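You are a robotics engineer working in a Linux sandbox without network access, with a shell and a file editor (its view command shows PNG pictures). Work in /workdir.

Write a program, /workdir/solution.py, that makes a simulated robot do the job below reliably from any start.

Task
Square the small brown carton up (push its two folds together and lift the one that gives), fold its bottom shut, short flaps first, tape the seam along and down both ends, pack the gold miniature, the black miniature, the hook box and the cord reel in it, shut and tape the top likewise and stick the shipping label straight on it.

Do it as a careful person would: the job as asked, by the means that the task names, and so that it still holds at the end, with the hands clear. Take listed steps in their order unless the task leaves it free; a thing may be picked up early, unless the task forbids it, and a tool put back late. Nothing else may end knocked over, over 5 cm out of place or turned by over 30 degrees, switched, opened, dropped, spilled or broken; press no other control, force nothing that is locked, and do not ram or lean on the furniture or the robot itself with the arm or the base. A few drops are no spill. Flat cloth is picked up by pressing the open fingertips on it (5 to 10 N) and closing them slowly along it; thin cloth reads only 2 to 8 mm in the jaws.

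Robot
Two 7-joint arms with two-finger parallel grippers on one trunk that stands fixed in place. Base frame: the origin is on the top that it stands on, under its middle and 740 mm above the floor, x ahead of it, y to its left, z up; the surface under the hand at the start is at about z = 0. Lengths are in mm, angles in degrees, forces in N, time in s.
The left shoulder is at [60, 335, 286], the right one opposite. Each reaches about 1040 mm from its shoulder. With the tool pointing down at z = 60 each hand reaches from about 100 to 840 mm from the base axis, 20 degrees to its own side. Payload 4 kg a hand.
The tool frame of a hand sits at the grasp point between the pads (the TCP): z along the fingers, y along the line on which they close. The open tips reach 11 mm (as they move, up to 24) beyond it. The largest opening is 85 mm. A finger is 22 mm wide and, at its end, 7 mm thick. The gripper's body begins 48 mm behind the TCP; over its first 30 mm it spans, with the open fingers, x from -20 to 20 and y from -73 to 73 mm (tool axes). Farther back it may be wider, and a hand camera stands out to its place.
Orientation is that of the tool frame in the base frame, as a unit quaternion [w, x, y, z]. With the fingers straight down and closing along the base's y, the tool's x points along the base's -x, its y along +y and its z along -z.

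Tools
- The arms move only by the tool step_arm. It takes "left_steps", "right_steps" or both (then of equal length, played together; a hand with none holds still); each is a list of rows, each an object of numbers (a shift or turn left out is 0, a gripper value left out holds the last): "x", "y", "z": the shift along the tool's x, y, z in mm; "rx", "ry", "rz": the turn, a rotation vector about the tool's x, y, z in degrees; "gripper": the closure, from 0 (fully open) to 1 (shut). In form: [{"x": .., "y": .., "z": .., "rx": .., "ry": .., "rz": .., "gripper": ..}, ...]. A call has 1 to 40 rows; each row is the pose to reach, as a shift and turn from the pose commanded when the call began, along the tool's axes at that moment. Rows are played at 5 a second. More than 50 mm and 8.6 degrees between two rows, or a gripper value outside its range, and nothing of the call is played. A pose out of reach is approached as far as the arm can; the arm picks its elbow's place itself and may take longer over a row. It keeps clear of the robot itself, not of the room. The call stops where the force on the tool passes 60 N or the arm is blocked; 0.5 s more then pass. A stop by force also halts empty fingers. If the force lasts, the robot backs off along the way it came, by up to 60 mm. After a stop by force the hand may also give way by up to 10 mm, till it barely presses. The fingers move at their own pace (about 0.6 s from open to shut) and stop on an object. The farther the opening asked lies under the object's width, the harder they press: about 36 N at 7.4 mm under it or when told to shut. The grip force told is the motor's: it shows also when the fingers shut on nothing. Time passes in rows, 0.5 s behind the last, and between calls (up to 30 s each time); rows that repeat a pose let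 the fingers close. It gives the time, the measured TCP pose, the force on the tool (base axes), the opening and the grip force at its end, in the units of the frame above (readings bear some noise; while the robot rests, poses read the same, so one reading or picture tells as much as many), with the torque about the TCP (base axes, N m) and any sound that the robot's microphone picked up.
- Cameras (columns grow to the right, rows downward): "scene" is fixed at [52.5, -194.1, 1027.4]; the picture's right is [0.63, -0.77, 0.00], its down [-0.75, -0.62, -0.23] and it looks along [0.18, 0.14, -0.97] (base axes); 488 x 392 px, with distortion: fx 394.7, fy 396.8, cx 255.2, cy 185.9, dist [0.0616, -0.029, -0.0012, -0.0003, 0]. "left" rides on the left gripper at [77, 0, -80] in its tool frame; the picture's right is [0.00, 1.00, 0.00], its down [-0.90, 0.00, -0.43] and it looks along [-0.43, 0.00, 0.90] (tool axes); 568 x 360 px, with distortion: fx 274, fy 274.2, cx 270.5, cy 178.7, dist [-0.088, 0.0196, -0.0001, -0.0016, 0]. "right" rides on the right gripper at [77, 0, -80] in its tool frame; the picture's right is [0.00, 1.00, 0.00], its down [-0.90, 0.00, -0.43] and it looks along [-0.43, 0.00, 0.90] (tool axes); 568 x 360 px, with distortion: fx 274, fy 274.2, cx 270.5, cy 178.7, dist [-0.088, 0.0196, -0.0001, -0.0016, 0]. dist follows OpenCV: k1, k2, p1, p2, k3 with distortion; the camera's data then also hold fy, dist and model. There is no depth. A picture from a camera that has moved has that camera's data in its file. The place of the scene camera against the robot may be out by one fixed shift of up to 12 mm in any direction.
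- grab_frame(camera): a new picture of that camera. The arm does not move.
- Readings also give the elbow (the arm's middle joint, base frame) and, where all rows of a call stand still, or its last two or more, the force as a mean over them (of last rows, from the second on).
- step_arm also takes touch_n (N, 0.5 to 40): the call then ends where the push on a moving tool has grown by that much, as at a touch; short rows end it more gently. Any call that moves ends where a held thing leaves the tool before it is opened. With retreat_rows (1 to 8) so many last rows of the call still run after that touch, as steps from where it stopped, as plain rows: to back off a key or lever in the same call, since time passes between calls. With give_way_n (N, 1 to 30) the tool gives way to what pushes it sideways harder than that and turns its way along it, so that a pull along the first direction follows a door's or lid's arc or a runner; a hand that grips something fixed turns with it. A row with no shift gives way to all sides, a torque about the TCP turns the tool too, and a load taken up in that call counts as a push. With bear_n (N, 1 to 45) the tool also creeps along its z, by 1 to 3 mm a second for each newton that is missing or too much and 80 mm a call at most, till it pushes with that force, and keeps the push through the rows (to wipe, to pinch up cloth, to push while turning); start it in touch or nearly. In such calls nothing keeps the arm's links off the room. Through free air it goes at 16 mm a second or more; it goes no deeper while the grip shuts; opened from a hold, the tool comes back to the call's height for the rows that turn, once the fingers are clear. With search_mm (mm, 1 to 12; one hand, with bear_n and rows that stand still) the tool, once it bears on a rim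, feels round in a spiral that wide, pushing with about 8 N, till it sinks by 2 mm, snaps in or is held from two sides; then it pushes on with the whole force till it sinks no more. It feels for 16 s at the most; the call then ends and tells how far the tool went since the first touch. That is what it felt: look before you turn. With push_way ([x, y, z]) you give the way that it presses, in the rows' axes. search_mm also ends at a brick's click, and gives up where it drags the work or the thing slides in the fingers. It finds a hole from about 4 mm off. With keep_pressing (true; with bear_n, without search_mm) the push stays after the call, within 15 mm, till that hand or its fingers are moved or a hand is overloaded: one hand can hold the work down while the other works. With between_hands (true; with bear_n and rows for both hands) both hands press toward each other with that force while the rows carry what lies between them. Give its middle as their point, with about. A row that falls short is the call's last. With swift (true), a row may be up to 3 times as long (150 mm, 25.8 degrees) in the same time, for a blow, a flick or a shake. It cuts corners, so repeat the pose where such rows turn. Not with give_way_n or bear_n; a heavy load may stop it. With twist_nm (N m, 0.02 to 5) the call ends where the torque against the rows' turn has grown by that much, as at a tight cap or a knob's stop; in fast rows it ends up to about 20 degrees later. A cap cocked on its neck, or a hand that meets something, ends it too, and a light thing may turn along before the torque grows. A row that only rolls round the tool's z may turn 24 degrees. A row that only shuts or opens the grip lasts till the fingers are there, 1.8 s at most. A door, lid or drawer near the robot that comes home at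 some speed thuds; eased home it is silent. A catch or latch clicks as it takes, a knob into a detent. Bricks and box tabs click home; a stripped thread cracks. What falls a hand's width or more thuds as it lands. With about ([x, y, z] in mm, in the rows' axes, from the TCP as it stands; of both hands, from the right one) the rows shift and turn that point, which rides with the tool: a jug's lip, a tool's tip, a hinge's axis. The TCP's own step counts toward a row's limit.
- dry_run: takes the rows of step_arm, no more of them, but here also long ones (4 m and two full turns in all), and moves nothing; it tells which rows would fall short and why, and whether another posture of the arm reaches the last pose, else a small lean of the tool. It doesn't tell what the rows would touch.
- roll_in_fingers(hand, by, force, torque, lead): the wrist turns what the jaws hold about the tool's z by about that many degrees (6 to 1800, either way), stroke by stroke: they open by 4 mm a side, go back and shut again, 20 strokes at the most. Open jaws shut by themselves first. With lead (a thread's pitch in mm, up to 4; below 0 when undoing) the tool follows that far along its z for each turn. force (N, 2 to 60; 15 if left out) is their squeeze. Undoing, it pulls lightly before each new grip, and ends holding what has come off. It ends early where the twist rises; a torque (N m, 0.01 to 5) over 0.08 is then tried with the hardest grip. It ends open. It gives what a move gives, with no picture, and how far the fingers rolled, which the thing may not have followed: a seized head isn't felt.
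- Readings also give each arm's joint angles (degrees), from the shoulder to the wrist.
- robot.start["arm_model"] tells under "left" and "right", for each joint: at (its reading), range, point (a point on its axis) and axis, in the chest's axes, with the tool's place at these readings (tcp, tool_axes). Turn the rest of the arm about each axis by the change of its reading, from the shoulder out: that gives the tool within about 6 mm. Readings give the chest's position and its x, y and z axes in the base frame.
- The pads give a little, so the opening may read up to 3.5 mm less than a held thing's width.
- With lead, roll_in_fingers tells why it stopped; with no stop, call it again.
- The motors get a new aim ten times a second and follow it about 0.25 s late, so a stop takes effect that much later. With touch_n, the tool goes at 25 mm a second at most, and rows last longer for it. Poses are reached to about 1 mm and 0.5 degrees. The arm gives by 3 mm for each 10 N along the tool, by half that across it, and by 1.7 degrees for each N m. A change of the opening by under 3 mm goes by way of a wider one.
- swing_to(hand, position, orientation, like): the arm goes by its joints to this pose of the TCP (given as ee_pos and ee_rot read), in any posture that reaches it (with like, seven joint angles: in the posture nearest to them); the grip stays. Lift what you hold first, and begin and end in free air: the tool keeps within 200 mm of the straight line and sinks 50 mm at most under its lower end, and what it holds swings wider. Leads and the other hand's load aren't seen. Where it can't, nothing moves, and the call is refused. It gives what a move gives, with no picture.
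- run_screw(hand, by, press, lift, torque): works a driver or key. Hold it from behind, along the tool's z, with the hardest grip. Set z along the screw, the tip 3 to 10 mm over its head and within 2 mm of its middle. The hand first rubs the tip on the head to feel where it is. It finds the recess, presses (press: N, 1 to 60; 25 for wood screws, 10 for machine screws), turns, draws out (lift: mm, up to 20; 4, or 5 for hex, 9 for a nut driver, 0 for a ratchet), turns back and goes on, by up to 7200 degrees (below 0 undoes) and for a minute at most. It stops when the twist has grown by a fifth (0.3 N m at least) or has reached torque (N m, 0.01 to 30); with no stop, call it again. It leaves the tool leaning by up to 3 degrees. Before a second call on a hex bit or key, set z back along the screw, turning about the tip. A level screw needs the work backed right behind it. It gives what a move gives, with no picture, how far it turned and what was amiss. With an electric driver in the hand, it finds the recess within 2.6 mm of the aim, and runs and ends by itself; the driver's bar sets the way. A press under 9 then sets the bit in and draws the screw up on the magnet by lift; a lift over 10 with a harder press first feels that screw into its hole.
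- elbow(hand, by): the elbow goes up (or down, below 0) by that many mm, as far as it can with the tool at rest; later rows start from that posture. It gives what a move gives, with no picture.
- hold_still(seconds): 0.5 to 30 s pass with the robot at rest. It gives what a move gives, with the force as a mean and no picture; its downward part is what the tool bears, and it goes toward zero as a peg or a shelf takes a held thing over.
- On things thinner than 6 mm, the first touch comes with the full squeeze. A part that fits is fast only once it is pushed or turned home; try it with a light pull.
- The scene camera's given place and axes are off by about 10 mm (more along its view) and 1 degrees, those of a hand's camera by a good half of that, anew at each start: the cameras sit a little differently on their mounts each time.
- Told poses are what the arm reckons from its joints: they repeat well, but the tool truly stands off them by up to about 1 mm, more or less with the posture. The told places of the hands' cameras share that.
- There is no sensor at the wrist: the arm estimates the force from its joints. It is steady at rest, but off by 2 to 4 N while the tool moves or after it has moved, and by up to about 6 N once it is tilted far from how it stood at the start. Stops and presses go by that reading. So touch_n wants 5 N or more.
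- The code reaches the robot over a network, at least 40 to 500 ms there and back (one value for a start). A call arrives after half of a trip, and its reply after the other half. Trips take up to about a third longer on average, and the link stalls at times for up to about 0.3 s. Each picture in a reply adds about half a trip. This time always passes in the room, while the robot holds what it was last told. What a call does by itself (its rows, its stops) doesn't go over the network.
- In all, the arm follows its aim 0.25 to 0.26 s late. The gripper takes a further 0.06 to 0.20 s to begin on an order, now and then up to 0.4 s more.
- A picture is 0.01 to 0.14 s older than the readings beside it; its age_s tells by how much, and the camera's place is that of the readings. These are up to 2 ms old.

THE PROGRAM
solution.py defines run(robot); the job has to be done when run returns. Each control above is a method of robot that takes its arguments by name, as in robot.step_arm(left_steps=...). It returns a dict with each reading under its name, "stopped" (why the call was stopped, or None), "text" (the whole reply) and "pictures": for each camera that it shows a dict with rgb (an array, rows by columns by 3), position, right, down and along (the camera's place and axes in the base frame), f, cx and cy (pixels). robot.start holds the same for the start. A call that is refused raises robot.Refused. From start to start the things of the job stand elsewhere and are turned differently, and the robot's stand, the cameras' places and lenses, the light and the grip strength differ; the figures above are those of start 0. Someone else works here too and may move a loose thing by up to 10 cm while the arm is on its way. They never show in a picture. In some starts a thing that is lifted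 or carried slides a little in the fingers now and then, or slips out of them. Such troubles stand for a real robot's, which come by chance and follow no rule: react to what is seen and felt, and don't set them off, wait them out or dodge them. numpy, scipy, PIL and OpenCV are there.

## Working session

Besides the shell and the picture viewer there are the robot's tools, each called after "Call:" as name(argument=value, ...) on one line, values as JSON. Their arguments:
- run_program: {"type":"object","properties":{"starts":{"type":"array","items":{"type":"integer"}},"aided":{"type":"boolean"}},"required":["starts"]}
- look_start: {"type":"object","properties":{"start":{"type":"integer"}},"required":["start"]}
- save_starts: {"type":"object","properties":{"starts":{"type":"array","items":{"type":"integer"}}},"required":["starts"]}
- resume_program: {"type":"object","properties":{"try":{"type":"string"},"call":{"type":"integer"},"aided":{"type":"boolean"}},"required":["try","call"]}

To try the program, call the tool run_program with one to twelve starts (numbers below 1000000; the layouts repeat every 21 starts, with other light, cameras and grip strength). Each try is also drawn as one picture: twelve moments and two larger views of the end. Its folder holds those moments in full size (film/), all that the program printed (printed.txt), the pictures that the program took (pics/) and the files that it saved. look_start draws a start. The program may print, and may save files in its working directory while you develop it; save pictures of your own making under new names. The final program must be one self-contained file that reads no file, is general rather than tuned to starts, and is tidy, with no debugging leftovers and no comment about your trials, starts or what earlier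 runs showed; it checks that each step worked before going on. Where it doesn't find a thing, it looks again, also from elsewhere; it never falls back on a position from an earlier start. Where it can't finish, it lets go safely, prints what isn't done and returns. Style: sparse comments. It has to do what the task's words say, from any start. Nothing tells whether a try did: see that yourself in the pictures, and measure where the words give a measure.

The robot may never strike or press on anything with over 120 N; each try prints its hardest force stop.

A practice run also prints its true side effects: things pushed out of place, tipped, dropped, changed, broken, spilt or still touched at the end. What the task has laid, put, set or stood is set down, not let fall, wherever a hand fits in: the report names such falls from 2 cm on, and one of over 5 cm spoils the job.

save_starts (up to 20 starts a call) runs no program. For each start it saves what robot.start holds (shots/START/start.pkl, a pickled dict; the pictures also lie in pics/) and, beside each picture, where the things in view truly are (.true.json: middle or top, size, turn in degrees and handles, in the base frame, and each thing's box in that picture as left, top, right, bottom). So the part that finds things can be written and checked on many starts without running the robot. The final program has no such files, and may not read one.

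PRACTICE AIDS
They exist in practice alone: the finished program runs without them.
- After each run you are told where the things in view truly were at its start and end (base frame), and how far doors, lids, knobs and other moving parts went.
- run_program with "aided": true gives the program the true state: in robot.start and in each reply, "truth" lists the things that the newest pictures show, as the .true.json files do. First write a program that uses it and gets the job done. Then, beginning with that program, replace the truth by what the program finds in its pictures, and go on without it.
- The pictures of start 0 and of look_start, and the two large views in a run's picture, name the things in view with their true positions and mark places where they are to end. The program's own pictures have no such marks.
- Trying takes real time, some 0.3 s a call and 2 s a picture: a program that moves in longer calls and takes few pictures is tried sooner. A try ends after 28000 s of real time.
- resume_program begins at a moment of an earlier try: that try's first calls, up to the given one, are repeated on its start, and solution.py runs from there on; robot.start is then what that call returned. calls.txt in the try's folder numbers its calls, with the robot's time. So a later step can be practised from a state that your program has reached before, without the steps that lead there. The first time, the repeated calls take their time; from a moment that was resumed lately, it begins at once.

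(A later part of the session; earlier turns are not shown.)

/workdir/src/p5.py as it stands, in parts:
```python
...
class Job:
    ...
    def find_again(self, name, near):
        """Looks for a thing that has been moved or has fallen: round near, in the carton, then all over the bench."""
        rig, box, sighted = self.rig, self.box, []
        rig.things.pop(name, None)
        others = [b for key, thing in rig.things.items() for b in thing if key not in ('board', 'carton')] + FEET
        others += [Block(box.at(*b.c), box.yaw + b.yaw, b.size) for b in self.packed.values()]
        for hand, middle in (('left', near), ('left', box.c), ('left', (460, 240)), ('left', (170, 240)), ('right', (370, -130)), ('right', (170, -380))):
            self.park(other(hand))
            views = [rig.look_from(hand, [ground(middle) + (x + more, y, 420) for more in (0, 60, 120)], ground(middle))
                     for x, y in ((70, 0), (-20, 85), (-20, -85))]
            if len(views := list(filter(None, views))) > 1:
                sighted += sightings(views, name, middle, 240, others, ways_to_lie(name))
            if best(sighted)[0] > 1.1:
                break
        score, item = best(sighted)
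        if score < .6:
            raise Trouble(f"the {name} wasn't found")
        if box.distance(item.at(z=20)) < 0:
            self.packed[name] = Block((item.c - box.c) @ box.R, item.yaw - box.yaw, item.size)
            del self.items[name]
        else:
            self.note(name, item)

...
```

Call:
run_program(starts=[102,103,104,105,106,107,108,109,110,111], aided=true)

```text
start 102: the program ran to its end; ended at 693 s after 271 calls; force stops 0; side effects: parcel gilt was dropped, not set down; picture: runs/070_start102/film.png
truly, at the start (base frame, mm): gold miniature middle [150.0, 155.0, 51.0], turned 93.0 degrees; small brown carton inside top [70.0, -71.0, 99.0], turned -90.0 degrees; black miniature middle [215.0, 159.0, 51.0], turned 93.0 degrees; hook box middle [363.0, 166.0, 24.0], turned 93.0 degrees; cord reel middle [284.0, 162.0, 30.0], turned 93.0 degrees; shipping label middle [339.0, -346.0, 75.0], turned -90.0 degrees; carton leaflet middle [540.0, -166.0, 133.0], turned -90.0 degrees; label feeder middle [365.0, -346.0, 38.0], turned -90.0 degrees; order board middle [260.0, 161.0, 6.0], turned 93.0 degrees; small brown carton back top flap middle [214.0, -261.0, 12.0], turned to 0.0 degrees (shut 90.0, open 0.0); small brown carton left top flap middle [210.0, -56.0, 9.0], turned to 0.0 degrees (shut 90.0, open 0.0)
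truly, at the end (base frame, mm): small brown carton middle [146.0, -125.0, 52.0], turned 92.0 degrees; gold miniature middle [220.0, 34.0, 53.0], turned 4.0 degrees; small brown carton inside top [242.0, -122.0, 8.0], turned 92.0 degrees; black miniature middle [211.0, 217.0, 51.0], turned 88.0 degrees; hook box middle [363.0, 166.0, 24.0], turned 93.0 degrees; cord reel middle [284.0, 162.0, 30.0], turned 93.0 degrees; shipping label middle [339.0, -346.0, 75.0], turned -90.0 degrees; small brown carton left top flap middle [246.0, -231.0, 147.0], turned to 0.1 degrees (shut 90.0, open 0.0); small brown carton front top flap middle [146.0, -125.0, 151.0], turned to 0.7 degrees (shut 90.0, open 0.0); red tape gun middle [129.0, -481.0, 29.0], turned 5.0 degrees; small brown carton left wall middle [246.0, -231.0, 52.0], turned to 88.0 degrees (shut 90.0, open 0.0); label feeder middle [365.0, -346.0, 38.0], turned -90.0 degrees; small brown carton back top flap middle [338.0, -113.0, 151.0], turned to 0.7 degrees (shut 90.0, open 0.0); small brown carton left bottom flap middle [243.0, -183.0, 6.0], turned to 89.8 degrees (shut 90.0, open 0.0)
truly, parts that move: small brown carton back top flap turns from 90 (shut) to 0 (open) degrees: 0 at the start, -0.7 to 4.4 on the way, 0.7 at the end; small brown carton left top flap turns from 90 (shut) to 0 (open) degrees: 0 at the start, 0 to 0.1 on the way, 0.1 at the end; small brown carton back wall turns from 90 (shut) to 0 (open) degrees: 178 at the start, 47.1 to 178 on the way, 92 at the end; small brown carton back bottom flap turns from 90 (shut) to 0 (open) degrees: 0 at the start, 0 to 90.3 on the way, 90 at the end; small brown carton front top flap turns from 90 (shut) to 0 (open) degrees: 0 at the start, -0.5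 to 6.6 on the way, 0.7 at the end; small brown carton left wall turns from 90 (shut) to 0 (open) degrees: 2 at the start, 2 to 132.9 on the way, 88 at the end; small brown carton right top flap turns from 90 (shut) to 0 (open) degrees: -0 at the start, -0 to 0.4 on the way, 0.4 at the end; small brown carton right wall turns from 90 (shut) to 0 (open) degrees: 2 at the start, 2 to 132.9 on the way, 88 at the end
forced
TROUBLE neither hand can get at the gold miniature

start 103: the program ran to its end; ended at 644 s after 248 calls; force stops 0; side effects: parcel gilt was dropped, not set down; picture: runs/070_start103/film.png
truly, at the start (base frame, mm): gold miniature middle [368.0, 125.0, 51.0], turned -110.0 degrees; small brown carton inside top [90.0, -114.0, 99.0], turned -98.0 degrees; black miniature middle [306.0, 147.0, 51.0], turned -110.0 degrees; hook box middle [167.0, 196.0, 24.0], turned -110.0 degrees; cord reel middle [241.0, 170.0, 30.0], turned -110.0 degrees; shipping label middle [339.0, -346.0, 75.0], turned -90.0 degrees; carton leaflet middle [579.0, -137.0, 133.0], turned -83.0 degrees; label feeder middle [365.0, -346.0, 38.0], turned -90.0 degrees; small brown carton left top flap middle [230.0, -118.0, 9.0], turned to 0.0 degrees (shut 90.0, open 0.0); small brown carton front top flap middle [232.0, -133.0, 2.0], turned to 0.0 degrees (shut 90.0, open 0.0); small brown carton back top flap middle [206.0, -321.0, 12.0], turned to 0.0 degrees (shut 90.0, open 0.0); blue team shirt middle [654.0, 221.0, 31.0], its own corners (two of the hem, then the upper outer ends) [[686.0, 232.0, 9.0], [660.0, 239.0, 1.0], [596.0, 307.0, 1.0], [681.0, 121.0, 2.0]], the middle of its top edge [610.0, 204.0, 2.0], 21% lying open; order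 board middle [264.0, 162.0, 6.0], turned -110.0 degrees; small brown carton left wall middle [136.0, -105.0, 9.0], turned to 2.0 degrees (shut 90.0, open 0.0)
truly, at the end (base frame, mm): small brown carton middle [146.0, -106.0, 52.0], turned 90.0 degrees; gold miniature middle [366.0, -13.0, 40.0], turned -90.0 degrees; small brown carton inside top [243.0, -106.0, 8.0], turned 90.0 degrees; black miniature middle [306.0, 147.0, 51.0], turned -110.0 degrees; hook box middle [167.0, 196.0, 24.0], turned -110.0 degrees; cord reel middle [241.0, 170.0, 30.0], turned -110.0 degrees; shipping label middle [339.0, -346.0, 75.0], turned -90.0 degrees; small brown carton back top flap middle [339.0, -99.0, 151.0], turned to 0.5 degrees (shut 90.0, open 0.0); small brown carton right top flap middle [242.0, 9.0, 147.0], turned to 0.3 degrees (shut 90.0, open 0.0); small brown carton left top flap middle [244.0, -214.0, 147.0], turned to 0.2 degrees (shut 90.0, open 0.0); small brown carton front top flap middle [147.0, -106.0, 151.0], turned to 0.8 degrees (shut 90.0, open 0.0); small brown carton back wall middle [340.0, -99.0, 52.0], turned to 92.0 degrees (shut 90.0, open 0.0); small brown carton right wall middle [242.0, 9.0, 52.0], turned to 88.0 degrees (shut 90.0, open 0.0); small brown carton left wall middle [244.0, -214.0, 52.0], turned to 88.0 degrees (shut 90.0, open 0.0); label feeder middle [365.0, -346.0, 38.0], turned -90.0 degrees; small brown carton back bottom flap middle [292.0, -99.0, 2.0], turned to 90.0 degrees (shut 90.0, open 0.0)
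truly, parts that move: small brown carton left top flap turns from 90 (shut) to 0 (open) degrees: 0 at the start, 0 to 0.3 on the way, 0.2 at the end; small brown carton front top flap turns from 90 (shut) to 0 (open) degrees: 0 at the start, 0 to 7.4 on the way, 0.8 at the end; small brown carton back top flap turns from 90 (shut) to 0 (open) degrees: 0 at the start, -0.7 to 3.1 on the way, 0.5 at the end; small brown carton left wall turns from 90 (shut) to 0 (open) degrees: 2 at the start, 2 to 132.1 on the way, 88 at the end; small brown carton back wall turns from 90 (shut) to 0 (open) degrees: 178 at the start, 47.9 to 178 on the way, 92 at the end; small brown carton back bottom flap turns from 90 (shut) to 0 (open) degrees: 0 at the start, -1.5 to 90.2 on the way, 90 at the end; small brown carton left bottom flap turns from 90 (shut) to 0 (open) degrees: 0 at the start, 0 to 93.9 on the way, 89.8 at the end; small brown carton front bottom flap turns from 90 (shut) to 0 (open) degrees: 0 at the start, -3.9 to 90.2 on the way, 90.1 at the end
forced
TROUBLE neither hand can get at the gold miniature

start 104: the program ran to its end; ended at 794 s after 320 calls; force stops 0; side effects: parcel black was dropped, not set down; parcel cord was dropped, not set down; picture: runs/070_start104/film.png
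truly, at the start (base frame, mm): gold miniature middle [451.0, 199.0, 51.0], turned -78.0 degrees; small brown carton inside top [79.0, -102.0, 99.0], turned -96.0 degrees; black miniature middle [387.0, 186.0, 51.0], turned -78.0 degrees; hook box middle [242.0, 156.0, 24.0], turned -78.0 degrees; cord reel middle [319.0, 172.0, 30.0], turned -78.0 degrees; shipping label middle [307.0, -312.0, 75.0], turned -97.0 degrees; carton leaflet middle [549.0, -187.0, 133.0], turned -96.0 degrees; label feeder middle [333.0, -315.0, 38.0], turned -97.0 degrees; order board middle [343.0, 177.0, 6.0], turned -78.0 degrees; small brown carton front top flap middle [222.0, -116.0, 2.0], turned to 0.0 degrees (shut 90.0, open 0.0); small brown carton left top flap middle [220.0, -101.0, 9.0], turned to 0.0 degrees (shut 90.0, open 0.0); small brown carton back top flap middle [202.0, -305.0, 12.0], turned to 0.0 degrees (shut 90.0, open 0.0)
truly, at the end (base frame, mm): small brown carton middle [131.0, -102.0, 52.0], turned 90.0 degrees; gold miniature middle [247.0, -143.0, 47.0], turned -90.0 degrees; black miniature middle [208.0, -145.0, 47.0], turned -90.0 degrees; hook box middle [227.0, -46.0, 20.0], turned -180.0 degrees; cord reel middle [229.0, -45.0, 52.0], turned -109.0 degrees; shipping label middle [307.0, -312.0, 75.0], turned -97.0 degrees; small brown carton left top flap middle [227.0, -211.0, 147.0], turned to 0.0 degrees (shut 90.0, open 0.0); red tape gun middle [155.0, -472.0, 29.0], turned 9.0 degrees; small brown carton front top flap middle [131.0, -102.0, 151.0], turned to 0.8 degrees (shut 90.0, open 0.0); small brown carton left wall middle [227.0, -211.0, 52.0], turned to 88.0 degrees (shut 90.0, open 0.0); label feeder middle [333.0, -315.0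, 38.0], turned -97.0 degrees; small brown carton back top flap middle [324.0, -97.0, 151.0], turned to 0.7 degrees (shut 90.0, open 0.0); small brown carton left bottom flap middle [225.0, -163.0, 5.0], turned to 89.8 degrees (shut 90.0, open 0.0)
truly, parts that move: small brown carton front top flap turns from 90 (shut) to 0 (open) degrees: 0 at the start, -0.3 to 7.3 on the way, 0.8 at the end; small brown carton left top flap turns from 90 (shut) to 0 (open) degrees: 0 at the start, 0 to 0.1 on the way, 0 at the end; small brown carton back top flap turns from 90 (shut) to 0 (open) degrees: 0 at the start, -0.7 to 4.3 on the way, 0.7 at the end; small brown carton back wall turns from 90 (shut) to 0 (open) degrees: 178 at the start, 46.8 to 178 on the way, 92 at the end; small brown carton back bottom flap turns from 90 (shut) to 0 (open) degrees: 0 at the start, -0.9 to 90.2 on the way, 90 at the end; small brown carton left wall turns from 90 (shut) to 0 (open) degrees: 2 at the start, 2 to 133.2 on the way, 88 at the end; small brown carton left bottom flap turns from 90 (shut) to 0 (open) degrees: 0 at the start, 0 to 94.2 on the way, 89.8 at the end; small brown carton right top flap turns from 90 (shut) to 0 (open) degrees: -0 at the start, -0 to 0.5 on the way, 0.4 at the end
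forced
forced
TROUBLE the cord reel wasn't found

start 105: the program ran to its end; ended at 1101 s after 443 calls; force stops 0; side effects: parcel black was dropped, not set down; parcel cord was dropped, not set down; picture: runs/070_start105/film.png
truly, at the start (base frame, mm): gold miniature middle [44.0, 195.0, 51.0], turned 89.0 degrees; small brown carton inside top [88.0, -98.0, 99.0], turned -98.0 degrees; black miniature middle [109.0, 194.0, 51.0], turned 89.0 degrees; hook box middle [257.0, 192.0, 24.0], turned 89.0 degrees; cord reel middle [178.0, 193.0, 30.0], turned 89.0 degrees; shipping label middle [313.0, -312.0, 75.0], turned -86.0 degrees; carton leaflet middle [583.0, -137.0, 133.0], turned -88.0 degrees; label feeder middle [338.0, -310.0, 38.0], turned -86.0 degrees; order board middle [154.0, 194.0, 6.0], turned 89.0 degrees; small brown carton back top flap middle [205.0, -306.0, 12.0], turned to 0.0 degrees (shut 90.0, open 0.0); small brown carton front top flap middle [230.0, -117.0, 2.0], turned to 0.0 degrees (shut 90.0, open 0.0); small brown carton left top flap middle [229.0, -102.0, 9.0], turned to 0.0 degrees (shut 90.0, open 0.0)
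truly, at the end (base frame, mm): small brown carton middle [133.0, -100.0, 52.0], turned 90.0 degrees; gold miniature middle [249.0, -140.0, 47.0], turned -90.0 degrees; black miniature middle [210.0, -145.0, 47.0], turned -92.0 degrees; hook box middle [230.0, -43.0, 20.0], turned 0.0 degrees; cord reel middle [229.0, -44.0, 52.0], turned 71.0 degrees; shipping label middle [313.0, -312.0, 75.0], turned -86.0 degrees; small brown carton left top flap middle [230.0, -210.0, 147.0], turned to 0.0 degrees (shut 90.0, open 0.0); red tape gun middle [138.0, -496.0, 29.0], turned 6.0 degrees; small brown carton front top flap middle [133.0, -100.0, 151.0], turned to 0.1 degrees (shut 90.0, open 0.0); small brown carton left wall middle [230.0, -210.0, 52.0], turned to 88.3 degrees (shut 90.0, open 0.0); label feeder middle [338.0, -310.0, 38.0], turned -86.0 degrees; small brown carton back top flap middle [326.0, -96.0, 151.0], turned to 0.8 degrees (shut 90.0, open 0.0); small brown carton left bottom flap middle [228.0, -162.0, 5.0], turned to 89.8 degrees (shut 90.0, open 0.0)
truly, parts that move: small brown carton back top flap turns from 90 (shut) to 0 (open) degrees: 0 at the start, -0.5 to 4.2 on the way, 0.8 at the end; small brown carton front top flap turns from 90 (shut) to 0 (open) degrees: 0 at the start, -0.1 to 6.8 on the way, 0.1 at the end; small brown carton left top flap turns from 90 (shut) to 0 (open) degrees: 0 at the start, 0 to 0.1 on the way, 0 at the end; small brown carton back wall turns from 90 (shut) to 0 (open) degrees: 178 at the start, 47.5 to 178 on the way, 91.7 at the end; small brown carton back bottom flap turns from 90 (shut) to 0 (open) degrees: 0 at the start, -1.1 to 90.3 on the way, 90 at the end; small brown carton left wall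 turns from 90 (shut) to 0 (open) degrees: 2 at the start, 2 to 132.5 on the way, 88.3 at the end; small brown carton left bottom flap turns from 90 (shut) to 0 (open) degrees: 0 at the start, 0 to 94 on the way, 89.8 at the end; small brown carton front bottom flap turns from 90 (shut) to 0 (open) degrees: 0 at the start, -4.3 to 90.2 on the way, 90 at the end
forced
forced
the cord reel isn't where it was
the cord reel isn't where it was
TROUBLE the cord reel wasn't found

start 106: the program ran to its end; ended at 600 s after 228 calls; force stops 0; side effects: parcel black was dropped, not set down; picture: runs/070_start106/film.png
truly, at the start (base frame, mm): small brown carton middle [163.0, -64.0, 2.0], turned -99.0 degrees; gold miniature middle [495.0, 265.0, 51.0], turned -71.0 degrees; small brown carton inside top [119.0, -57.0, 99.0], turned -99.0 degrees; black miniature middle [433.0, 243.0, 51.0], turned -71.0 degrees; hook box middle [294.0, 194.0, 24.0], turned -71.0 degrees; cord reel middle [368.0, 220.0, 30.0], turned -71.0 degrees; shipping label middle [323.0, -316.0, 75.0], turned -99.0 degrees; carton leaflet middle [578.0, -120.0, 133.0], turned -85.0 degrees; label feeder middle [349.0, -320.0, 38.0], turned -99.0 degrees; small brown carton left top flap middle [260.0, -64.0, 9.0], turned to 0.0 degrees (shut 90.0, open 0.0); small brown carton front top flap middle [261.0, -80.0, 2.0], turned to 0.0 degrees (shut 90.0, open 0.0); order board middle [391.0, 228.0, 6.0], turned -71.0 degrees; small brown carton back top flap middle [231.0, -267.0, 12.0], turned to 0.0 degrees (shut 90.0, open 0.0); small brown carton left wall middle [166.0, -49.0, 9.0], turned to 2.0 degrees (shut 90.0, open 0.0)
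truly, at the end (base frame, mm): small brown carton middle [132.0, -101.0, 52.0], turned 90.0 degrees; gold miniature middle [247.0, -143.0, 47.0], turned -90.0 degrees; black miniature middle [370.0, -87.0, 12.0], turned -89.0 degrees; hook box middle [294.0, 194.0, 24.0], turned -71.0 degrees; cord reel middle [368.0, 220.0, 30.0], turned -71.0 degrees; shipping label middle [323.0, -316.0, 75.0], turned -99.0 degrees; small brown carton back top flap middle [325.0, -94.0, 151.0], turned to 0.8 degrees (shut 90.0, open 0.0); small brown carton left top flap middle [229.0, -209.0, 147.0], turned to 0.1 degrees (shut 90.0, open 0.0); small brown carton right top flap middle [229.0, 14.0, 147.0], turned to 0.2 degrees (shut 90.0, open 0.0); small brown carton front top flap middle [132.0, -101.0, 151.0], turned to 0.8 degrees (shut 90.0, open 0.0); small brown carton back wall middle [325.0, -94.0, 52.0], turned to 92.0 degrees (shut 90.0, open 0.0); small brown carton left wall middle [229.0, -209.0, 52.0], turned to 88.0 degrees (shut 90.0, open 0.0); small brown carton right wall middle [229.0, 14.0, 52.0], turned to 88.0 degrees (shut 90.0, open 0.0); label feeder middle [349.0, -320.0, 38.0], turned -99.0 degrees; small brown carton back bottom flap middle [277.0, -94.0, 2.0], turned to 90.0 degrees (shut 90.0, open 0.0); small brown carton left bottom flap middle [227.0, -161.0, 6.0], turned to 89.8 degrees (shut 90.0, open 0.0)
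truly, parts that move: small brown carton left top flap turns from 90 (shut) to 0 (open) degrees: 0 at the start, 0 to 0.1 on the way, 0.1 at the end; small brown carton front top flap turns from 90 (shut) to 0 (open) degrees: 0 at the start, -0.2 to 6.2 on the way, 0.8 at the end; small brown carton back top flap turns from 90 (shut) to 0 (open) degrees: 0 at the start, -0.6 to 9.9 on the way, 0.8 at the end; small brown carton left wall turns from 90 (shut) to 0 (open) degrees: 2 at the start, 2 to 133.2 on the way, 88 at the end; small brown carton back wall turns from 90 (shut) to 0 (open) degrees: 178 at the start, 46.8 to 178 on the way, 92 at the end; small brown carton back bottom flap turns from 90 (shut) to 0 (open) degrees: 0 at the start, -1.5 to 90.2 on the way, 90 at the end; small brown carton left bottom flap turns from 90 (shut) to 0 (open) degrees: 0 at the start, 0 to 94 on the way, 89.8 at the end; small brown carton front bottom flap turns from 90 (shut) to 0 (open) degrees: 0 at the start, -4.4 to 90.2 on the way, 90.1 at the end
forced
TROUBLE neither hand can get at the black miniature

start 107: the program ran to its end; ended at 842 s after 305 calls; force stops 0; side effects: none; picture: runs/070_start107/film.png
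truly, at the start (base frame, mm): gold miniature middle [409.0, 155.0, 51.0], turned -95.0 degrees; small brown carton inside top [108.0, -86.0, 99.0], turned -100.0 degrees; black miniature middle [344.0, 161.0, 51.0], turned -95.0 degrees; hook box middle [197.0, 175.0, 24.0], turned -95.0 degrees; cord reel middle [275.0, 167.0, 30.0], turned -95.0 degrees; shipping label middle [323.0, -306.0, 75.0], turned -92.0 degrees; order board middle [299.0, 165.0, 6.0], turned -95.0 degrees; label feeder middle [349.0, -307.0, 38.0], turned -92.0 degrees; carton leaflet middle [559.0, -203.0, 133.0], turned -97.0 degrees; blue team shirt middle [654.0, 220.0, 31.0], its own corners (two of the hem, then the upper outer ends) [[686.0, 232.0, 9.0], [660.0, 238.0, 1.0], [596.0, 307.0, 1.0], [681.0, 121.0, 2.0]], the middle of its top edge [610.0, 204.0, 2.0], 21% lying open; small brown carton left top flap middle [248.0, -95.0, 9.0], turned to 0.0 degrees (shut 90.0, open 0.0); small brown carton front top flap middle [249.0, -110.0, 2.0], turned to 0.0 degrees (shut 90.0, open 0.0); small brown carton back top flap middle [217.0, -297.0, 12.0], turned to 0.0 degrees (shut 90.0, open 0.0); small brown carton left wall middle [154.0, -79.0, 9.0], turned to 2.0 degrees (shut 90.0, open 0.0); small brown carton back wall middle [120.0, -281.0, 12.0], turned to 178.0 degrees (shut 90.0, open 0.0)
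truly, at the end (base frame, mm): small brown carton middle [133.0, -106.0, 52.0], turned 90.0 degrees; gold miniature middle [249.0, -149.0, 47.0], turned -90.0 degrees; small brown carton inside top [230.0, -106.0, 8.0], turned 90.0 degrees; black miniature middle [210.0, -148.0, 47.0], turned 90.0 degrees; hook box middle [231.0, -49.0, 20.0], turned 0.0 degrees; cord reel middle [230.0, -49.0, 52.0], turned 111.0 degrees; shipping label middle [323.0, -306.0, 75.0], turned -92.0 degrees; small brown carton right top flap middle [231.0, 9.0, 147.0], turned to 0.1 degrees (shut 90.0, open 0.0); small brown carton left top flap middle [230.0, -215.0, 147.0], turned to 0.0 degrees (shut 90.0, open 0.0); small brown carton back top flap middle [327.0, -100.0, 151.0], turned to 0.2 degrees (shut 90.0, open 0.0); label feeder middle [349.0, -307.0, 38.0], turned -92.0 degrees; small brown carton right wall middle [231.0, 9.0, 52.0], turned to 88.0 degrees (shut 90.0, open 0.0); small brown carton left wall middle [230.0, -215.0, 52.0], turned to 88.0 degrees (shut 90.0, open 0.0); order board middle [299.0, 166.0, 6.0], turned -96.0 degrees; small brown carton front top flap middle [134.0, -106.0, 151.0], turned to 0.8 degrees (shut 90.0, open 0.0); small brown carton back wall middle [327.0, -100.0, 52.0], turned to 92.0 degrees (shut 90.0, open 0.0)
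truly, parts that move: small brown carton left top flap turns from 90 (shut) to 0 (open) degrees: 0 at the start, 0 to 0.1 on the way, 0 at the end; small brown carton front top flap turns from 90 (shut) to 0 (open) degrees: 0 at the start, 0 to 6.5 on the way, 0.8 at the end; small brown carton back top flap turns from 90 (shut) to 0 (open) degrees: 0 at the start, -0.5 to 5.4 on the way, 0.2 at the end; small brown carton left wall turns from 90 (shut) to 0 (open) degrees: 2 at the start, 2 to 134.3 on the way, 88 at the end; small brown carton back wall turns from 90 (shut) to 0 (open) degrees: 178 at the start, 45.7 to 178 on the way, 92 at the end; small brown carton back bottom flap turns from 90 (shut) to 0 (open) degrees: 0 at the start, -1.1 to 90.3 on the way, 90 at the end; small brown carton left bottom flap turns from 90 (shut) to 0 (open) degrees: 0 at the start, 0 to 94.1 on the way, 89.8 at the end; small brown carton right top flap turns from 90 (shut) to 0 (open) degrees: -0 at the start, -0 to 0.1 on the way, 0.1 at the end
forced
forced

start 108: the program ran to its end; ended at 201 s after 88 calls; force stops 0; side effects: none; picture: runs/070_start108/film.png
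truly, at the start (base frame, mm): small brown carton middle [164.0, -89.0, 2.0], turned -121.0 degrees; gold miniature middle [233.0, 102.0, 51.0], turned -180.0 degrees; small brown carton inside top [126.0, -66.0, 99.0], turned -121.0 degrees; black miniature middle [232.0, 167.0, 51.0], turned -180.0 degrees; hook box middle [231.0, 315.0, 24.0], turned -180.0 degrees; cord reel middle [232.0, 236.0, 30.0], turned -180.0 degrees; shipping label middle [323.0, -329.0, 75.0], turned -88.0 degrees; carton leaflet middle [575.0, -177.0, 133.0], turned -82.0 degrees; small brown carton left top flap middle [253.0, -125.0, 9.0], turned to 0.0 degrees (shut 90.0, open 0.0); small brown carton front top flap middle [249.0, -140.0, 2.0], turned to 0.0 degrees (shut 90.0, open 0.0); order board middle [232.0, 212.0, 6.0], turned -180.0 degrees; label feeder middle [349.0, -328.0, 38.0], turned -88.0 degrees; blue team shirt middle [654.0, 221.0, 31.0], its own corners (two of the hem, then the upper outer ends) [[686.0, 232.0, 9.0], [660.0, 239.0, 1.0], [596.0, 307.0, 1.0], [681.0, 121.0, 2.0]], the middle of its top edge [610.0, 204.0, 2.0], 21% lying open; small brown carton left wall middle [172.0, -76.0, 9.0], turned to 2.0 degrees (shut 90.0, open 0.0); small brown carton left bottom flap middle [91.0, -27.0, 9.0], turned to 0.0 degrees (shut 90.0, open 0.0); small brown carton back top flap middle [151.0, -303.0, 12.0], turned to 0.0 degrees (shut 90.0, open 0.0)
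truly, at the end (base frame, mm): small brown carton middle [149.0, -88.0, 2.0], turned -115.0 degrees; gold miniature middle [233.0, 102.0, 51.0], turned -180.0 degrees; small brown carton inside top [108.0, -70.0, 99.0], turned -115.0 degrees; black miniature middle [232.0, 167.0, 51.0], turned -180.0 degrees; hook box middle [231.0, 315.0, 24.0], turned -180.0 degrees; cord reel middle [232.0, 236.0, 30.0], turned -180.0 degrees; shipping label middle [323.0, -329.0, 75.0], turned -88.0 degrees; red tape gun middle [146.0, -529.0, 29.0], turned -5.0 degrees; small brown carton left wall middle [155.0, -75.0, 9.0], turned to 2.0 degrees (shut 90.0, open 0.0); small brown carton left top flap middle [241.0, -115.0, 9.0], turned to 0.3 degrees (shut 90.0, open 0.0); small brown carton back top flap middle [158.0, -302.0, 12.0], turned to 0.3 degrees (shut 90.0, open 0.0); small brown carton right top flap middle [148.0, -314.0, 5.0], turned to 0.0 degrees (shut 90.0, open 0.0); small brown carton left bottom flap middle [69.0, -34.0, 9.0], turned to 0.4 degrees (shut 90.0, open 0.0); small brown carton front top flap middle [238.0, -130.0, 2.0], turned to 0.0 degrees (shut 90.0, open 0.0); small brown carton back wall middle [68.0, -260.0, 12.0], turned to 178.0 degrees (shut 90.0, open 0.0); small brown carton right wall middle [62.0, -274.0, 5.0], turned to 2.0 degrees (shut 90.0, open 0.0)
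truly, parts that move: small brown carton left top flap turns from 90 (shut) to 0 (open) degrees: 0 at the start, 0 to 0.3 on the way, 0.3 at the end; small brown carton front top flap turns from 90 (shut) to 0 (open) degrees: 0 at the start, 0 to 0.1 on the way, 0 at the end; small brown carton left wall turns from 90 (shut) to 0 (open) degrees: 2 at the start, 2 to 6.9 on the way, 2 at the end; small brown carton left bottom flap turns from 90 (shut) to 0 (open) degrees: 0 at the start, 0 to 0.7 on the way, 0.4 at the end; small brown carton back top flap turns from 90 (shut) to 0 (open) degrees: 0 at the start, 0 to 0.3 on the way, 0.3 at the end; small brown carton back wall turns from 90 (shut) to 0 (open) degrees: 178 at the start, 173.1 to 178 on the way, 178 at the end; small brown carton front bottom flap turns from 90 (shut) to 0 (open) degrees: 0 at the start, -0.3 to 0 on the way, -0.3 at the end; small brown carton right top flap turns from 90 (shut) to 0 (open) degrees: -0 at the start, -0 to -0 on the way, 0 at the end
TROUBLE the right hand fell short

start 109: the program ran to its end; ended at 670 s after 234 calls; force stops 0; side effects: parcel gilt was dropped, not set down; picture: runs/070_start109/film.png
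truly, at the start (base frame, mm): gold miniature middle [329.0, 290.0, 51.0], turned -14.0 degrees; small brown carton inside top [112.0, -97.0, 99.0], turned -93.0 degrees; black miniature middle [314.0, 227.0, 51.0], turned -14.0 degrees; hook box middle [279.0, 83.0, 24.0], turned -14.0 degrees; cord reel middle [298.0, 160.0, 30.0], turned -14.0 degrees; shipping label middle [339.0, -307.0, 75.0], turned -91.0 degrees; order board middle [304.0, 183.0, 6.0], turned -14.0 degrees; carton leaflet middle [583.0, -163.0, 133.0], turned -87.0 degrees; blue team shirt middle [654.0, 221.0, 31.0], its own corners (two of the hem, then the upper outer ends) [[686.0, 232.0, 9.0], [660.0, 239.0, 1.0], [596.0, 307.0, 1.0], [681.0, 121.0, 2.0]], the middle of its top edge [610.0, 204.0, 2.0], 21% lying open; label feeder middle [365.0, -308.0, 38.0], turned -91.0 degrees; small brown carton left top flap middle [252.0, -89.0, 9.0], turned to 0.0 degrees (shut 90.0, open 0.0); small brown carton back top flap middle [246.0, -294.0, 12.0], turned to 0.0 degrees (shut 90.0, open 0.0); small brown carton front top flap middle [255.0, -105.0, 2.0], turned to 0.0 degrees (shut 90.0, open 0.0)
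truly, at the end (base frame, mm): small brown carton middle [147.0, -101.0, 52.0], turned 90.0 degrees; gold miniature middle [419.0, 22.0, 12.0], turned 74.0 degrees; small brown carton inside top [244.0, -102.0, 8.0], turned 90.0 degrees; black miniature middle [314.0, 227.0, 51.0], turned -14.0 degrees; hook box middle [287.0, 88.0, 24.0], turned -17.0 degrees; cord reel middle [298.0, 160.0, 30.0], turned -14.0 degrees; shipping label middle [339.0, -307.0, 75.0], turned -91.0 degrees; small brown carton right top flap middle [244.0, 13.0, 147.0], turned to 0.2 degrees (shut 90.0, open 0.0); small brown carton back top flap middle [340.0, -97.0, 151.0], turned to 0.5 degrees (shut 90.0, open 0.0); small brown carton left top flap middle [243.0, -211.0, 147.0], turned to 0.1 degrees (shut 90.0, open 0.0); small brown carton front top flap middle [147.0, -101.0, 151.0], turned to 0.6 degrees (shut 90.0, open 0.0); small brown carton right wall middle [245.0, 13.0, 52.0], turned to 88.0 degrees (shut 90.0, open 0.0); small brown carton back wall middle [340.0, -97.0, 52.0], turned to 92.0 degrees (shut 90.0, open 0.0); label feeder middle [365.0, -308.0, 38.0], turned -91.0 degrees; red tape gun middle [178.0, -476.0, 29.0], turned 12.0 degrees; small brown carton left wall middle [243.0, -211.0, 52.0], turned to 88.0 degrees (shut 90.0, open 0.0)
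truly, parts that move: small brown carton left top flap turns from 90 (shut) to 0 (open) degrees: 0 at the start, 0 to 0.1 on the way, 0.1 at the end; small brown carton back top flap turns from 90 (shut) to 0 (open) degrees: 0 at the start, -0.9 to 6 on the way, 0.5 at the end; small brown carton front top flap turns from 90 (shut) to 0 (open) degrees: 0 at the start, 0 to 6.6 on the way, 0.6 at the end; small brown carton back wall turns from 90 (shut) to 0 (open) degrees: 178 at the start, 47.2 to 178 on the way, 92 at the end; small brown carton back bottom flap turns from 90 (shut) to 0 (open) degrees: 0 at the start, -2.3 to 90.3 on the way, 90 at the end; small brown carton left wall turns from 90 (shut) to 0 (open) degrees: 2 at the start, 2 to 132.8 on the way, 88 at the end; small brown carton left bottom flap turns from 90 (shut) to 0 (open) degrees: 0 at the start, 0 to 93.8 on the way, 89.8 at the end; small brown carton front bottom flap turns from 90 (shut) to 0 (open) degrees: 0 at the start, -7.3 to 90.2 on the way, 90.1 at the end
forced
TROUBLE neither hand can get at the gold miniature

start 110: the program ran to its end; ended at 777 s after 318 calls; force stops 0; side effects: none; picture: runs/070_start110/film.png
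truly, at the start (base frame, mm): small brown carton middle [115.0, -71.0, 2.0], turned -90.0 degrees; gold miniature middle [305.0, 116.0, 51.0], turned -150.0 degrees; small brown carton inside top [70.0, -71.0, 99.0], turned -90.0 degrees; black miniature middle [273.0, 173.0, 51.0], turned -150.0 degrees; hook box middle [200.0, 302.0, 24.0], turned -150.0 degrees; cord reel middle [239.0, 233.0, 30.0], turned -150.0 degrees; shipping label middle [339.0, -346.0, 75.0], turned -90.0 degrees; carton leaflet middle [540.0, -166.0, 133.0], turned -90.0 degrees; blue team shirt middle [654.0, 221.0, 31.0], its own corners (two of the hem, then the upper outer ends) [[686.0, 232.0, 9.0], [660.0, 239.0, 1.0], [596.0, 307.0, 1.0], [681.0, 121.0, 2.0]], the middle of its top edge [610.0, 204.0, 2.0], 21% lying open; label feeder middle [365.0, -346.0, 38.0], turned -90.0 degrees; order board middle [251.0, 212.0, 6.0], turned -150.0 degrees; small brown carton left top flap middle [210.0, -56.0, 9.0], turned to 0.0 degrees (shut 90.0, open 0.0); small brown carton front top flap middle [214.0, -71.0, 2.0], turned to 0.0 degrees (shut 90.0, open 0.0); small brown carton back top flap middle [214.0, -261.0, 12.0], turned to 0.0 degrees (shut 90.0, open 0.0)
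truly, at the end (base frame, mm): small brown carton middle [145.0, -101.0, 52.0], turned 90.0 degrees; gold miniature middle [260.0, -141.0, 47.0], turned -91.0 degrees; black miniature middle [222.0, -140.0, 47.0], turned -91.0 degrees; hook box middle [243.0, -35.0, 20.0], turned -1.0 degrees; cord reel middle [243.0, -42.0, 52.0], turned 179.0 degrees; shipping label middle [339.0, -346.0, 75.0], turned -90.0 degrees; small brown carton right top flap middle [243.0, 14.0, 147.0], turned to -0.5 degrees (shut 90.0, open 0.0); small brown carton left top flap middle [241.0, -210.0, 147.0], turned to 0.4 degrees (shut 90.0, open 0.0); small brown carton back top flap middle [338.0, -96.0, 151.0], turned to 0.4 degrees (shut 90.0, open 0.0); small brown carton right wall middle [243.0, 14.0, 52.0], turned to 88.0 degrees (shut 90.0, open 0.0); label feeder middle [365.0, -346.0, 38.0], turned -90.0 degrees; carton leaflet middle [540.0, -166.0, 133.0], turned -90.0 degrees; small brown carton left wall middle [241.0, -210.0, 52.0], turned to 88.0 degrees (shut 90.0, open 0.0); small brown carton back wall middle [339.0, -96.0, 52.0], turned to 92.0 degrees (shut 90.0, open 0.0); small brown carton front top flap middle [146.0, -101.0, 151.0], turned to 0.7 degrees (shut 90.0, open 0.0); order board middle [251.0, 212.0, 6.0], turned -150.0 degrees
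truly, parts that move: small brown carton left top flap turns from 90 (shut) to 0 (open) degrees: 0 at the start, 0 to 0.5 on the way, 0.4 at the end; small brown carton front top flap turns from 90 (shut) to 0 (open) degrees: 0 at the start, 0 to 9 on the way, 0.7 at the end; small brown carton back top flap turns from 90 (shut) to 0 (open) degrees: 0 at the start, -0.4 to 9.1 on the way, 0.4 at the end; small brown carton back wall turns from 90 (shut) to 0 (open) degrees: 178 at the start, 45.5 to 178 on the way, 92 at the end; small brown carton back bottom flap turns from 90 (shut) to 0 (open) degrees: 0 at the start, 0 to 90.3 on the way, 90 at the end; small brown carton left wall turns from 90 (shut) to 0 (open) degrees: 2 at the start, 2 to 134.5 on the way, 88 at the end; small brown carton right top flap turns from 90 (shut) to 0 (open) degrees: -0 at the start, -0.5 to 1 on the way, -0.5 at the end; small brown carton right wall turns from 90 (shut) to 0 (open) degrees: 2 at the start, 2 to 134.5 on the way, 88 at the end
forced
forced

start 111: the program ran to its end; ended at 798 s after 300 calls; force stops 0; side effects: parcel black was dropped, not set down; picture: runs/070_start111/film.png
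truly, at the start (base frame, mm): small brown carton middle [147.0, -137.0, 2.0], turned -101.0 degrees; gold miniature middle [355.0, 199.0, 51.0], turned -93.0 degrees; small brown carton inside top [104.0, -129.0, 99.0], turned -101.0 degrees; black miniature middle [290.0, 203.0, 51.0], turned -93.0 degrees; hook box middle [143.0, 211.0, 24.0], turned -93.0 degrees; cord reel middle [221.0, 207.0, 30.0], turned -93.0 degrees; shipping label middle [317.0, -354.0, 75.0], turned -102.0 degrees; carton leaflet middle [538.0, -243.0, 133.0], turned -94.0 degrees; label feeder middle [343.0, -359.0, 38.0], turned -102.0 degrees; order board middle [245.0, 205.0, 6.0], turned -93.0 degrees; small brown carton back top flap middle [208.0, -342.0, 12.0], turned to 0.0 degrees (shut 90.0, open 0.0); small brown carton front top flap middle [244.0, -156.0, 2.0], turned to 0.0 degrees (shut 90.0, open 0.0); small brown carton left top flap middle [243.0, -140.0, 9.0], turned to 0.0 degrees (shut 90.0, open 0.0); red tape gun middle [211.0, -525.0, 29.0], turned -2.0 degrees; blue team shirt middle [654.0, 171.0, 31.0], its own corners (two of the hem, then the upper outer ends) [[686.0, 182.0, 9.0], [660.0, 189.0, 1.0], [596.0, 257.0, 1.0], [681.0, 71.0, 2.0]], the middle of its top edge [610.0, 154.0, 2.0], 21% lying open
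truly, at the end (base frame, mm): small brown carton middle [128.0, -105.0, 52.0], turned 90.0 degrees; gold miniature middle [245.0, -149.0, 47.0], turned -90.0 degrees; black miniature middle [206.0, -150.0, 47.0], turned -89.0 degrees; hook box middle [225.0, -48.0, 20.0], turned 90.0 degrees; cord reel middle [225.0, -48.0, 52.0], turned -123.0 degrees; shipping label middle [317.0, -354.0, 75.0], turned -102.0 degrees; small brown carton right top flap middle [226.0, 9.0, 147.0], turned to 0.2 degrees (shut 90.0, open 0.0); small brown carton left top flap middle [225.0, -214.0, 147.0], turned to 0.1 degrees (shut 90.0, open 0.0); small brown carton back top flap middle [322.0, -100.0, 151.0], turned to -0.1 degrees (shut 90.0, open 0.0); small brown carton right wall middle [226.0, 9.0, 52.0], turned to 88.0 degrees (shut 90.0, open 0.0); carton leaflet middle [538.0, -243.0, 133.0], turned -94.0 degrees; label feeder middle [343.0, -359.0, 38.0], turned -102.0 degrees; small brown carton left wall middle [225.0, -214.0, 52.0], turned to 88.0 degrees (shut 90.0, open 0.0); small brown carton back wall middle [322.0, -100.0, 52.0], turned to 92.0 degrees (shut 90.0, open 0.0); small brown carton front top flap middle [129.0, -105.0, 151.0], turned to 1.0 degrees (shut 90.0, open 0.0); order board middle [245.0, 205.0, 6.0], turned -93.0 degrees
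truly, parts that move: small brown carton back top flap turns from 90 (shut) to 0 (open) degrees: 0 at the start, -0.1 to 7.3 on the way, -0.1 at the end; small brown carton front top flap turns from 90 (shut) to 0 (open) degrees: 0 at the start, 0 to 8.1 on the way, 1 at the end; small brown carton left top flap turns from 90 (shut) to 0 (open) degrees: 0 at the start, 0 to 0.1 on the way, 0.1 at the end; small brown carton back wall turns from 90 (shut) to 0 (open) degrees: 178 at the start, 46.9 to 178 on the way, 92 at the end; small brown carton left wall turns from 90 (shut) to 0 (open) degrees: 2 at the start, 2 to 133.1 on the way, 88 at the end; small brown carton back bottom flap turns from 90 (shut) to 0 (open) degrees: 0 at the start, -1.1 to 90.2 on the way, 90 at the end; small brown carton left bottom flap turns from 90 (shut) to 0 (open) degrees: 0 at the start, 0 to 93.9 on the way, 89.8 at the end; small brown carton front bottom flap turns from 90 (shut) to 0 (open) degrees: 0 at the start, -4.9 to 90.2 on the way, 90 at the end
forced
forced
```

```bash
cd /workdir; cp /tmp/solution_068.py solution.py; sed -n '/== 1/,$p' runs/070_start108/log.txt | grep -v "^T \|picture" | cut -c1-210 | tail -42
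```

```text
note carton [106.4 -178.8 0.] -26.6 [293. 406. 12.]
54 140s park:1104 travel r [300 -400 330] d [0.2 0.2 -0.2] F [0 -2 1] w 85.3 q [-17 -8 0 109 0 79 17]
55 142s hover_over_flat:1244 travel l [147 -177 146] d [-0.1 -0.1 -0.3] F [0 -1 -1] w 85.3 q [80 36 0 86 0 58 -54]
56 143s hover_over_flat:1245 l [147 -177 146] d [-0.1 0. 0.] F [0 -1 -1] w 85.3
= find_flat [105.1 -177.6 0.] -27.8 [293. 406. 12.] q [0.51]
59 145s slide:1258 l [147 -176 36] d [0.1 0.3 0.4] F [0 -1 0] w 85.3
60 147s slide:1259 l [146 -178 22] d [-0.6 -1.7 5.3] F [-2 1 9] w 86.1
61 151s slide:1261 l [146 -184 122] d [-0.2 0.3 0.5] F [0 -1 -1] w 85.3
62 154s measure_flat:1234 travel l [181 -55 310] d [0.8 0.5 -0.1] F [-1 0 -1] w 85.3 q [79 2 0 108 10 54 -85]
64 157s measure_flat:1234 travel r [178 -346 311] d [0.2 0.2 -0.] F [1 -2 0] w 85.3 q [-59 -27 -1 127 -17 88 58]
= find_flat [105.6 -179.8 0.] -25.0 [293. 406. 12.] q [0.62]
note carton [105.6 -179.8 0.] -25.0 [293. 406. 12.]
= plan_rise [105.6 -179.8 -25.] [183.2 -160.7 -20.] -7.7
66 164s hover_over_flat:1244 travel l [224 28 159] d [0.1 -0. -0.1] F [-1 0 0] w 85.3 q [46 13 -1 127 -26 36 -2]
68 172s hover_over_flat:1244 travel r [140 -466 117] d [0.6 0.1 0.] F [0 1 1] w 85.3 q [-45 36 1 121 7 68 -78]
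69 174s hover_over_flat:1245 l [224 28 159] d [0.2 -0.1 0.] F [-1 0 0] w 45.2
69 174s hover_over_flat:1245 r [140 -466 117] d [0.4 0.1 -0.1] F [0 1 1] w 0.0
= find_flat [102.4 -175.5 0.] -22.3 [293. 406. 12.] q [0.25]
72 176s lift_fold:1280 l [207 -6 49] d [-0.3 0.6 -0.4] F [0 0 -1] w 45.2
72 176s lift_fold:1280 r [62 -410 41] d [0.3 -0.1 -0.7] F [1 0 0] w 0.0
73 177s lift_fold:1281 l [207 -7 37] d [-0. 0.2 -0.2] F [0 -1 -2] w 45.2
73 177s lift_fold:1281 r [62 -410 22] d [-0. -0.1 -0.3] F [1 0 1] w 0.0
74 180s lift_fold:1283 TOUCH l [207 -6 28] d [0. 0. 0.] F [0 -1 0] w 45.2
75 181s lift_fold:1287 l [207 -7 29] d [-0. -0.1 0.2] F [-1 -1 -1] w 45.2
75 181s lift_fold:1287 r [65 -403 22] d [-0.2 -0.3 0.] F [0 -1 0] w 0.0
76 183s lift_fold:1288 TOUCH l [201 -20 29] d [0. 0. 0.] F [0 1 -1] w 45.5
77 SHORT right hand out of reach, approached as far as the arm can: row 4 (row 4: the arm would meet the robot's body; short by 4.0 mm and 0.0 degrees)
78 SHORT right hand out of reach, approached as far as the arm can: row 1 (row 1: the arm would meet the robot's body; short by 9.0 mm and 1.0 degrees)
79 SHORT right hand out of reach, approached as far as the arm can: row 1 (row 1: the arm would meet the robot's body; short by 9.0 mm and 1.0 degrees)
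79 187s lift_fold:1291 l [201 -20 29] d [3.8 8.2 -0.1] F [6 17 4] w 49.1
79 187s lift_fold:1291 r [67 -403 22] d [0. 0. 0.] F [-6 -16 3] w 0.0
80 SHORT right hand out of reach, approached as far as the arm can: row 1 (row 1: the arm would meet the robot's body; short by 9.0 mm and 1.0 degrees)
81 SHORT right hand out of reach, approached as far as the arm can: row 1 (row 1: the arm would meet the robot's body; short by 10.0 mm and 1.0 degrees)
82 SHORT right hand out of reach, approached as far as the arm can: row 1 (row 1: the arm would meet the robot's body; short by 10.0 mm and 1.0 degrees)
83 SHORT right hand out of reach, approached as far as the arm can: row 1 (row 1: the arm would meet the robot's body; short by 10.0 mm and 1.0 degrees)
83 190s lift_fold:1292 l [201 -21 57] d [2.9 6.3 -2.6] F [5 12 -2] w 48.1
83 190s lift_fold:1292 r [68 -403 21] d [0. 0. 0.] F [-6 -16 1] w 0.0
TROUBLE the right hand fell short
84 192s give_up:1134 l [199 -26 59] d [1. 0.7 -0.6] F [1 2 -1] w 68.9
85 195s draw_back:1112 l [205 -12 335] d [0.6 1.4 -0.1] F [-1 -1 0] w 68.1
86 197s give_up:1134 r [67 -398 23] d [-1. 5.6 2.] F [-1 -2 3] w 21.3
87 201s draw_back:1112 r [96 -423 336] d [-0.8 0.6 0.8] F [1 0 -2] w 20.0
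```

```bash
cd /workdir; for s in 102 103 104 105 106 107 109 110 111; do echo "-- $s"; sed -n '/ARMED/,$p' runs/070_start$s/log.txt | awk '/DROP/{d=1} d' | grep "DROP\|sightings\|note\|TROUBLE" | grep -v "note carton" | cut -c1-130 | sed 's/= sightings//; s/  */ /g' | head -14; done
```

```text
-- 102
DROP [221.7 11.1 313.5]
 ['0.47 [221.4 18.3 11.] 93 h80', '0.47 [221.6 18. 0.] 93 h80']
 []
 []
 ['0.90 [219.5 19. 0.] 93 h80', '0.78 [219.3 38.2 11.] 94 h80']
 []
 []
note gold miniature [219.5 19. 0.] 92.8 [105. 24. 80.]
TROUBLE neither hand can get at the gold miniature
-- 103
DROP [367.2 -15.5 322.8]
 ['1.15 [365.7 -13.2 0.] 90 h80', '0.99 [368.1 -16.9 11.] 90 h80']
note gold miniature [365.7 -13.2 0.] 90.2 [105. 24. 80.]
TROUBLE neither hand can get at the gold miniature
-- 104
DROP [207.7 -144.7 296.1]
 ['1.67 [207.9 -145.1 11.] 90 h80', '1.49 [208.3 -144.2 0.] 90 h80']
 ['1.80 [242.5 155.6 11.] 102 h26']
 ['1.72 [318.5 171.5 11.] 45 h37']
DROP [227.3 -44.6 246.2]
 []
 []
 []
 []
 []
 []
TROUBLE the cord reel wasn't found
-- 105
DROP [210.2 -142.5 295.4]
 ['1.69 [210. -144.6 11.] 88 h80', '1.57 [210. -144.5 0.] 88 h80']
 ['1.81 [256.4 191.7 11.] 89 h26']
 ['1.72 [177.6 193. 11.] 45 h37']
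DROP [229. -42.9 245.7]
 []
 []
 ['0.79 [665.4 150.4 0.] 40 h37']
 []
 []
 []
note cord reel [665.4 150.4 0.] 39.6 [52. 52. 37.]
 []
 ['0.86 [588.4 238.6 11.] 0 h37']
-- 106
DROP [360.3 -42.1 310.8]
 ['1.78 [369.7 -86.3 0.] 91 h24', '1.72 [369.6 -85.7 5.5] 91 h24']
note black miniature [369.7 -86.3 0.] 90.8 [105. 80. 24.]
TROUBLE neither hand can get at the black miniature
-- 107
DROP [343.6 162. 203.5]
 ['1.59 [343.6 162.4 11.] 85 h80', '1.33 [343.9 162.9 0.] 85 h80']
note black miniature [343.6 162.4 11.] 84.7 [105. 24. 80.]
 ['1.63 [343.4 162.6 11.] 85 h80']
 ['1.23 [197.1 176.8 11.] 84 h26']
 ['1.68 [275.2 169.5 11.] 0 h37']
DROP [288.5 113.1 204.4]
 ['1.72 [308.5 120.5 11.] -0 h37', '1.54 [308.4 120.7 0.] 45 h37']
note cord reel [308.5 120.5 11.] -0.0 [52. 52. 37.]
 ['1.70 [308.1 119.6 11.] 45 h37']
-- 109
DROP [356.3 84.8 312.9]
 ['1.37 [419.9 21.9 0.] 74 h24', '1.24 [419.6 21.9 5.5] 74 h24']
note gold miniature [419.9 21.9 0.] 73.5 [105. 80. 24.]
TROUBLE neither hand can get at the gold miniature
-- 110
DROP [296.2 148.7 228.6]
 ['1.59 [300. 147. 11.] 39 h80', '1.22 [299.4 148.2 0.] 39 h80']
note black miniature [300. 147. 11.] 38.7 [105. 24. 80.]
 ['1.55 [299.4 146. 11.] 39 h80']
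 ['1.55 [199.4 303. 11.] 29 h26']
DROP [200. 301.3 154.7]
 ['1.49 [200.7 300.7 11.] 26 h26', '1.25 [199.2 301.3 0.] 27 h26']
note hook box [200.7 300.7 11.] 26.5 [70. 45. 26.]
 ['1.76 [200. 301.2 11.] 26 h26']
 ['1.64 [239.5 235. 11.] 0 h37']
-- 111
DROP [206.7 -148.2 291.4]
 ['1.25 [207.2 -148.3 11.] 92 h80', '1.15 [207.4 -148.6 0.] 91 h80']
 ['1.78 [142.1 210.4 11.] 87 h26']
DROP [198.1 149.2 209.5]
 ['1.29 [199.5 145.5 11.] 60 h26', '1.15 [199. 146.1 0.] 61 h26']
note hook box [199.5 145.5 11.] 60.2 [70. 45. 26.]
 ['1.75 [199.9 143.9 11.] 60 h26']
 ['1.68 [221.2 205.8 11.] 45 h37']
```

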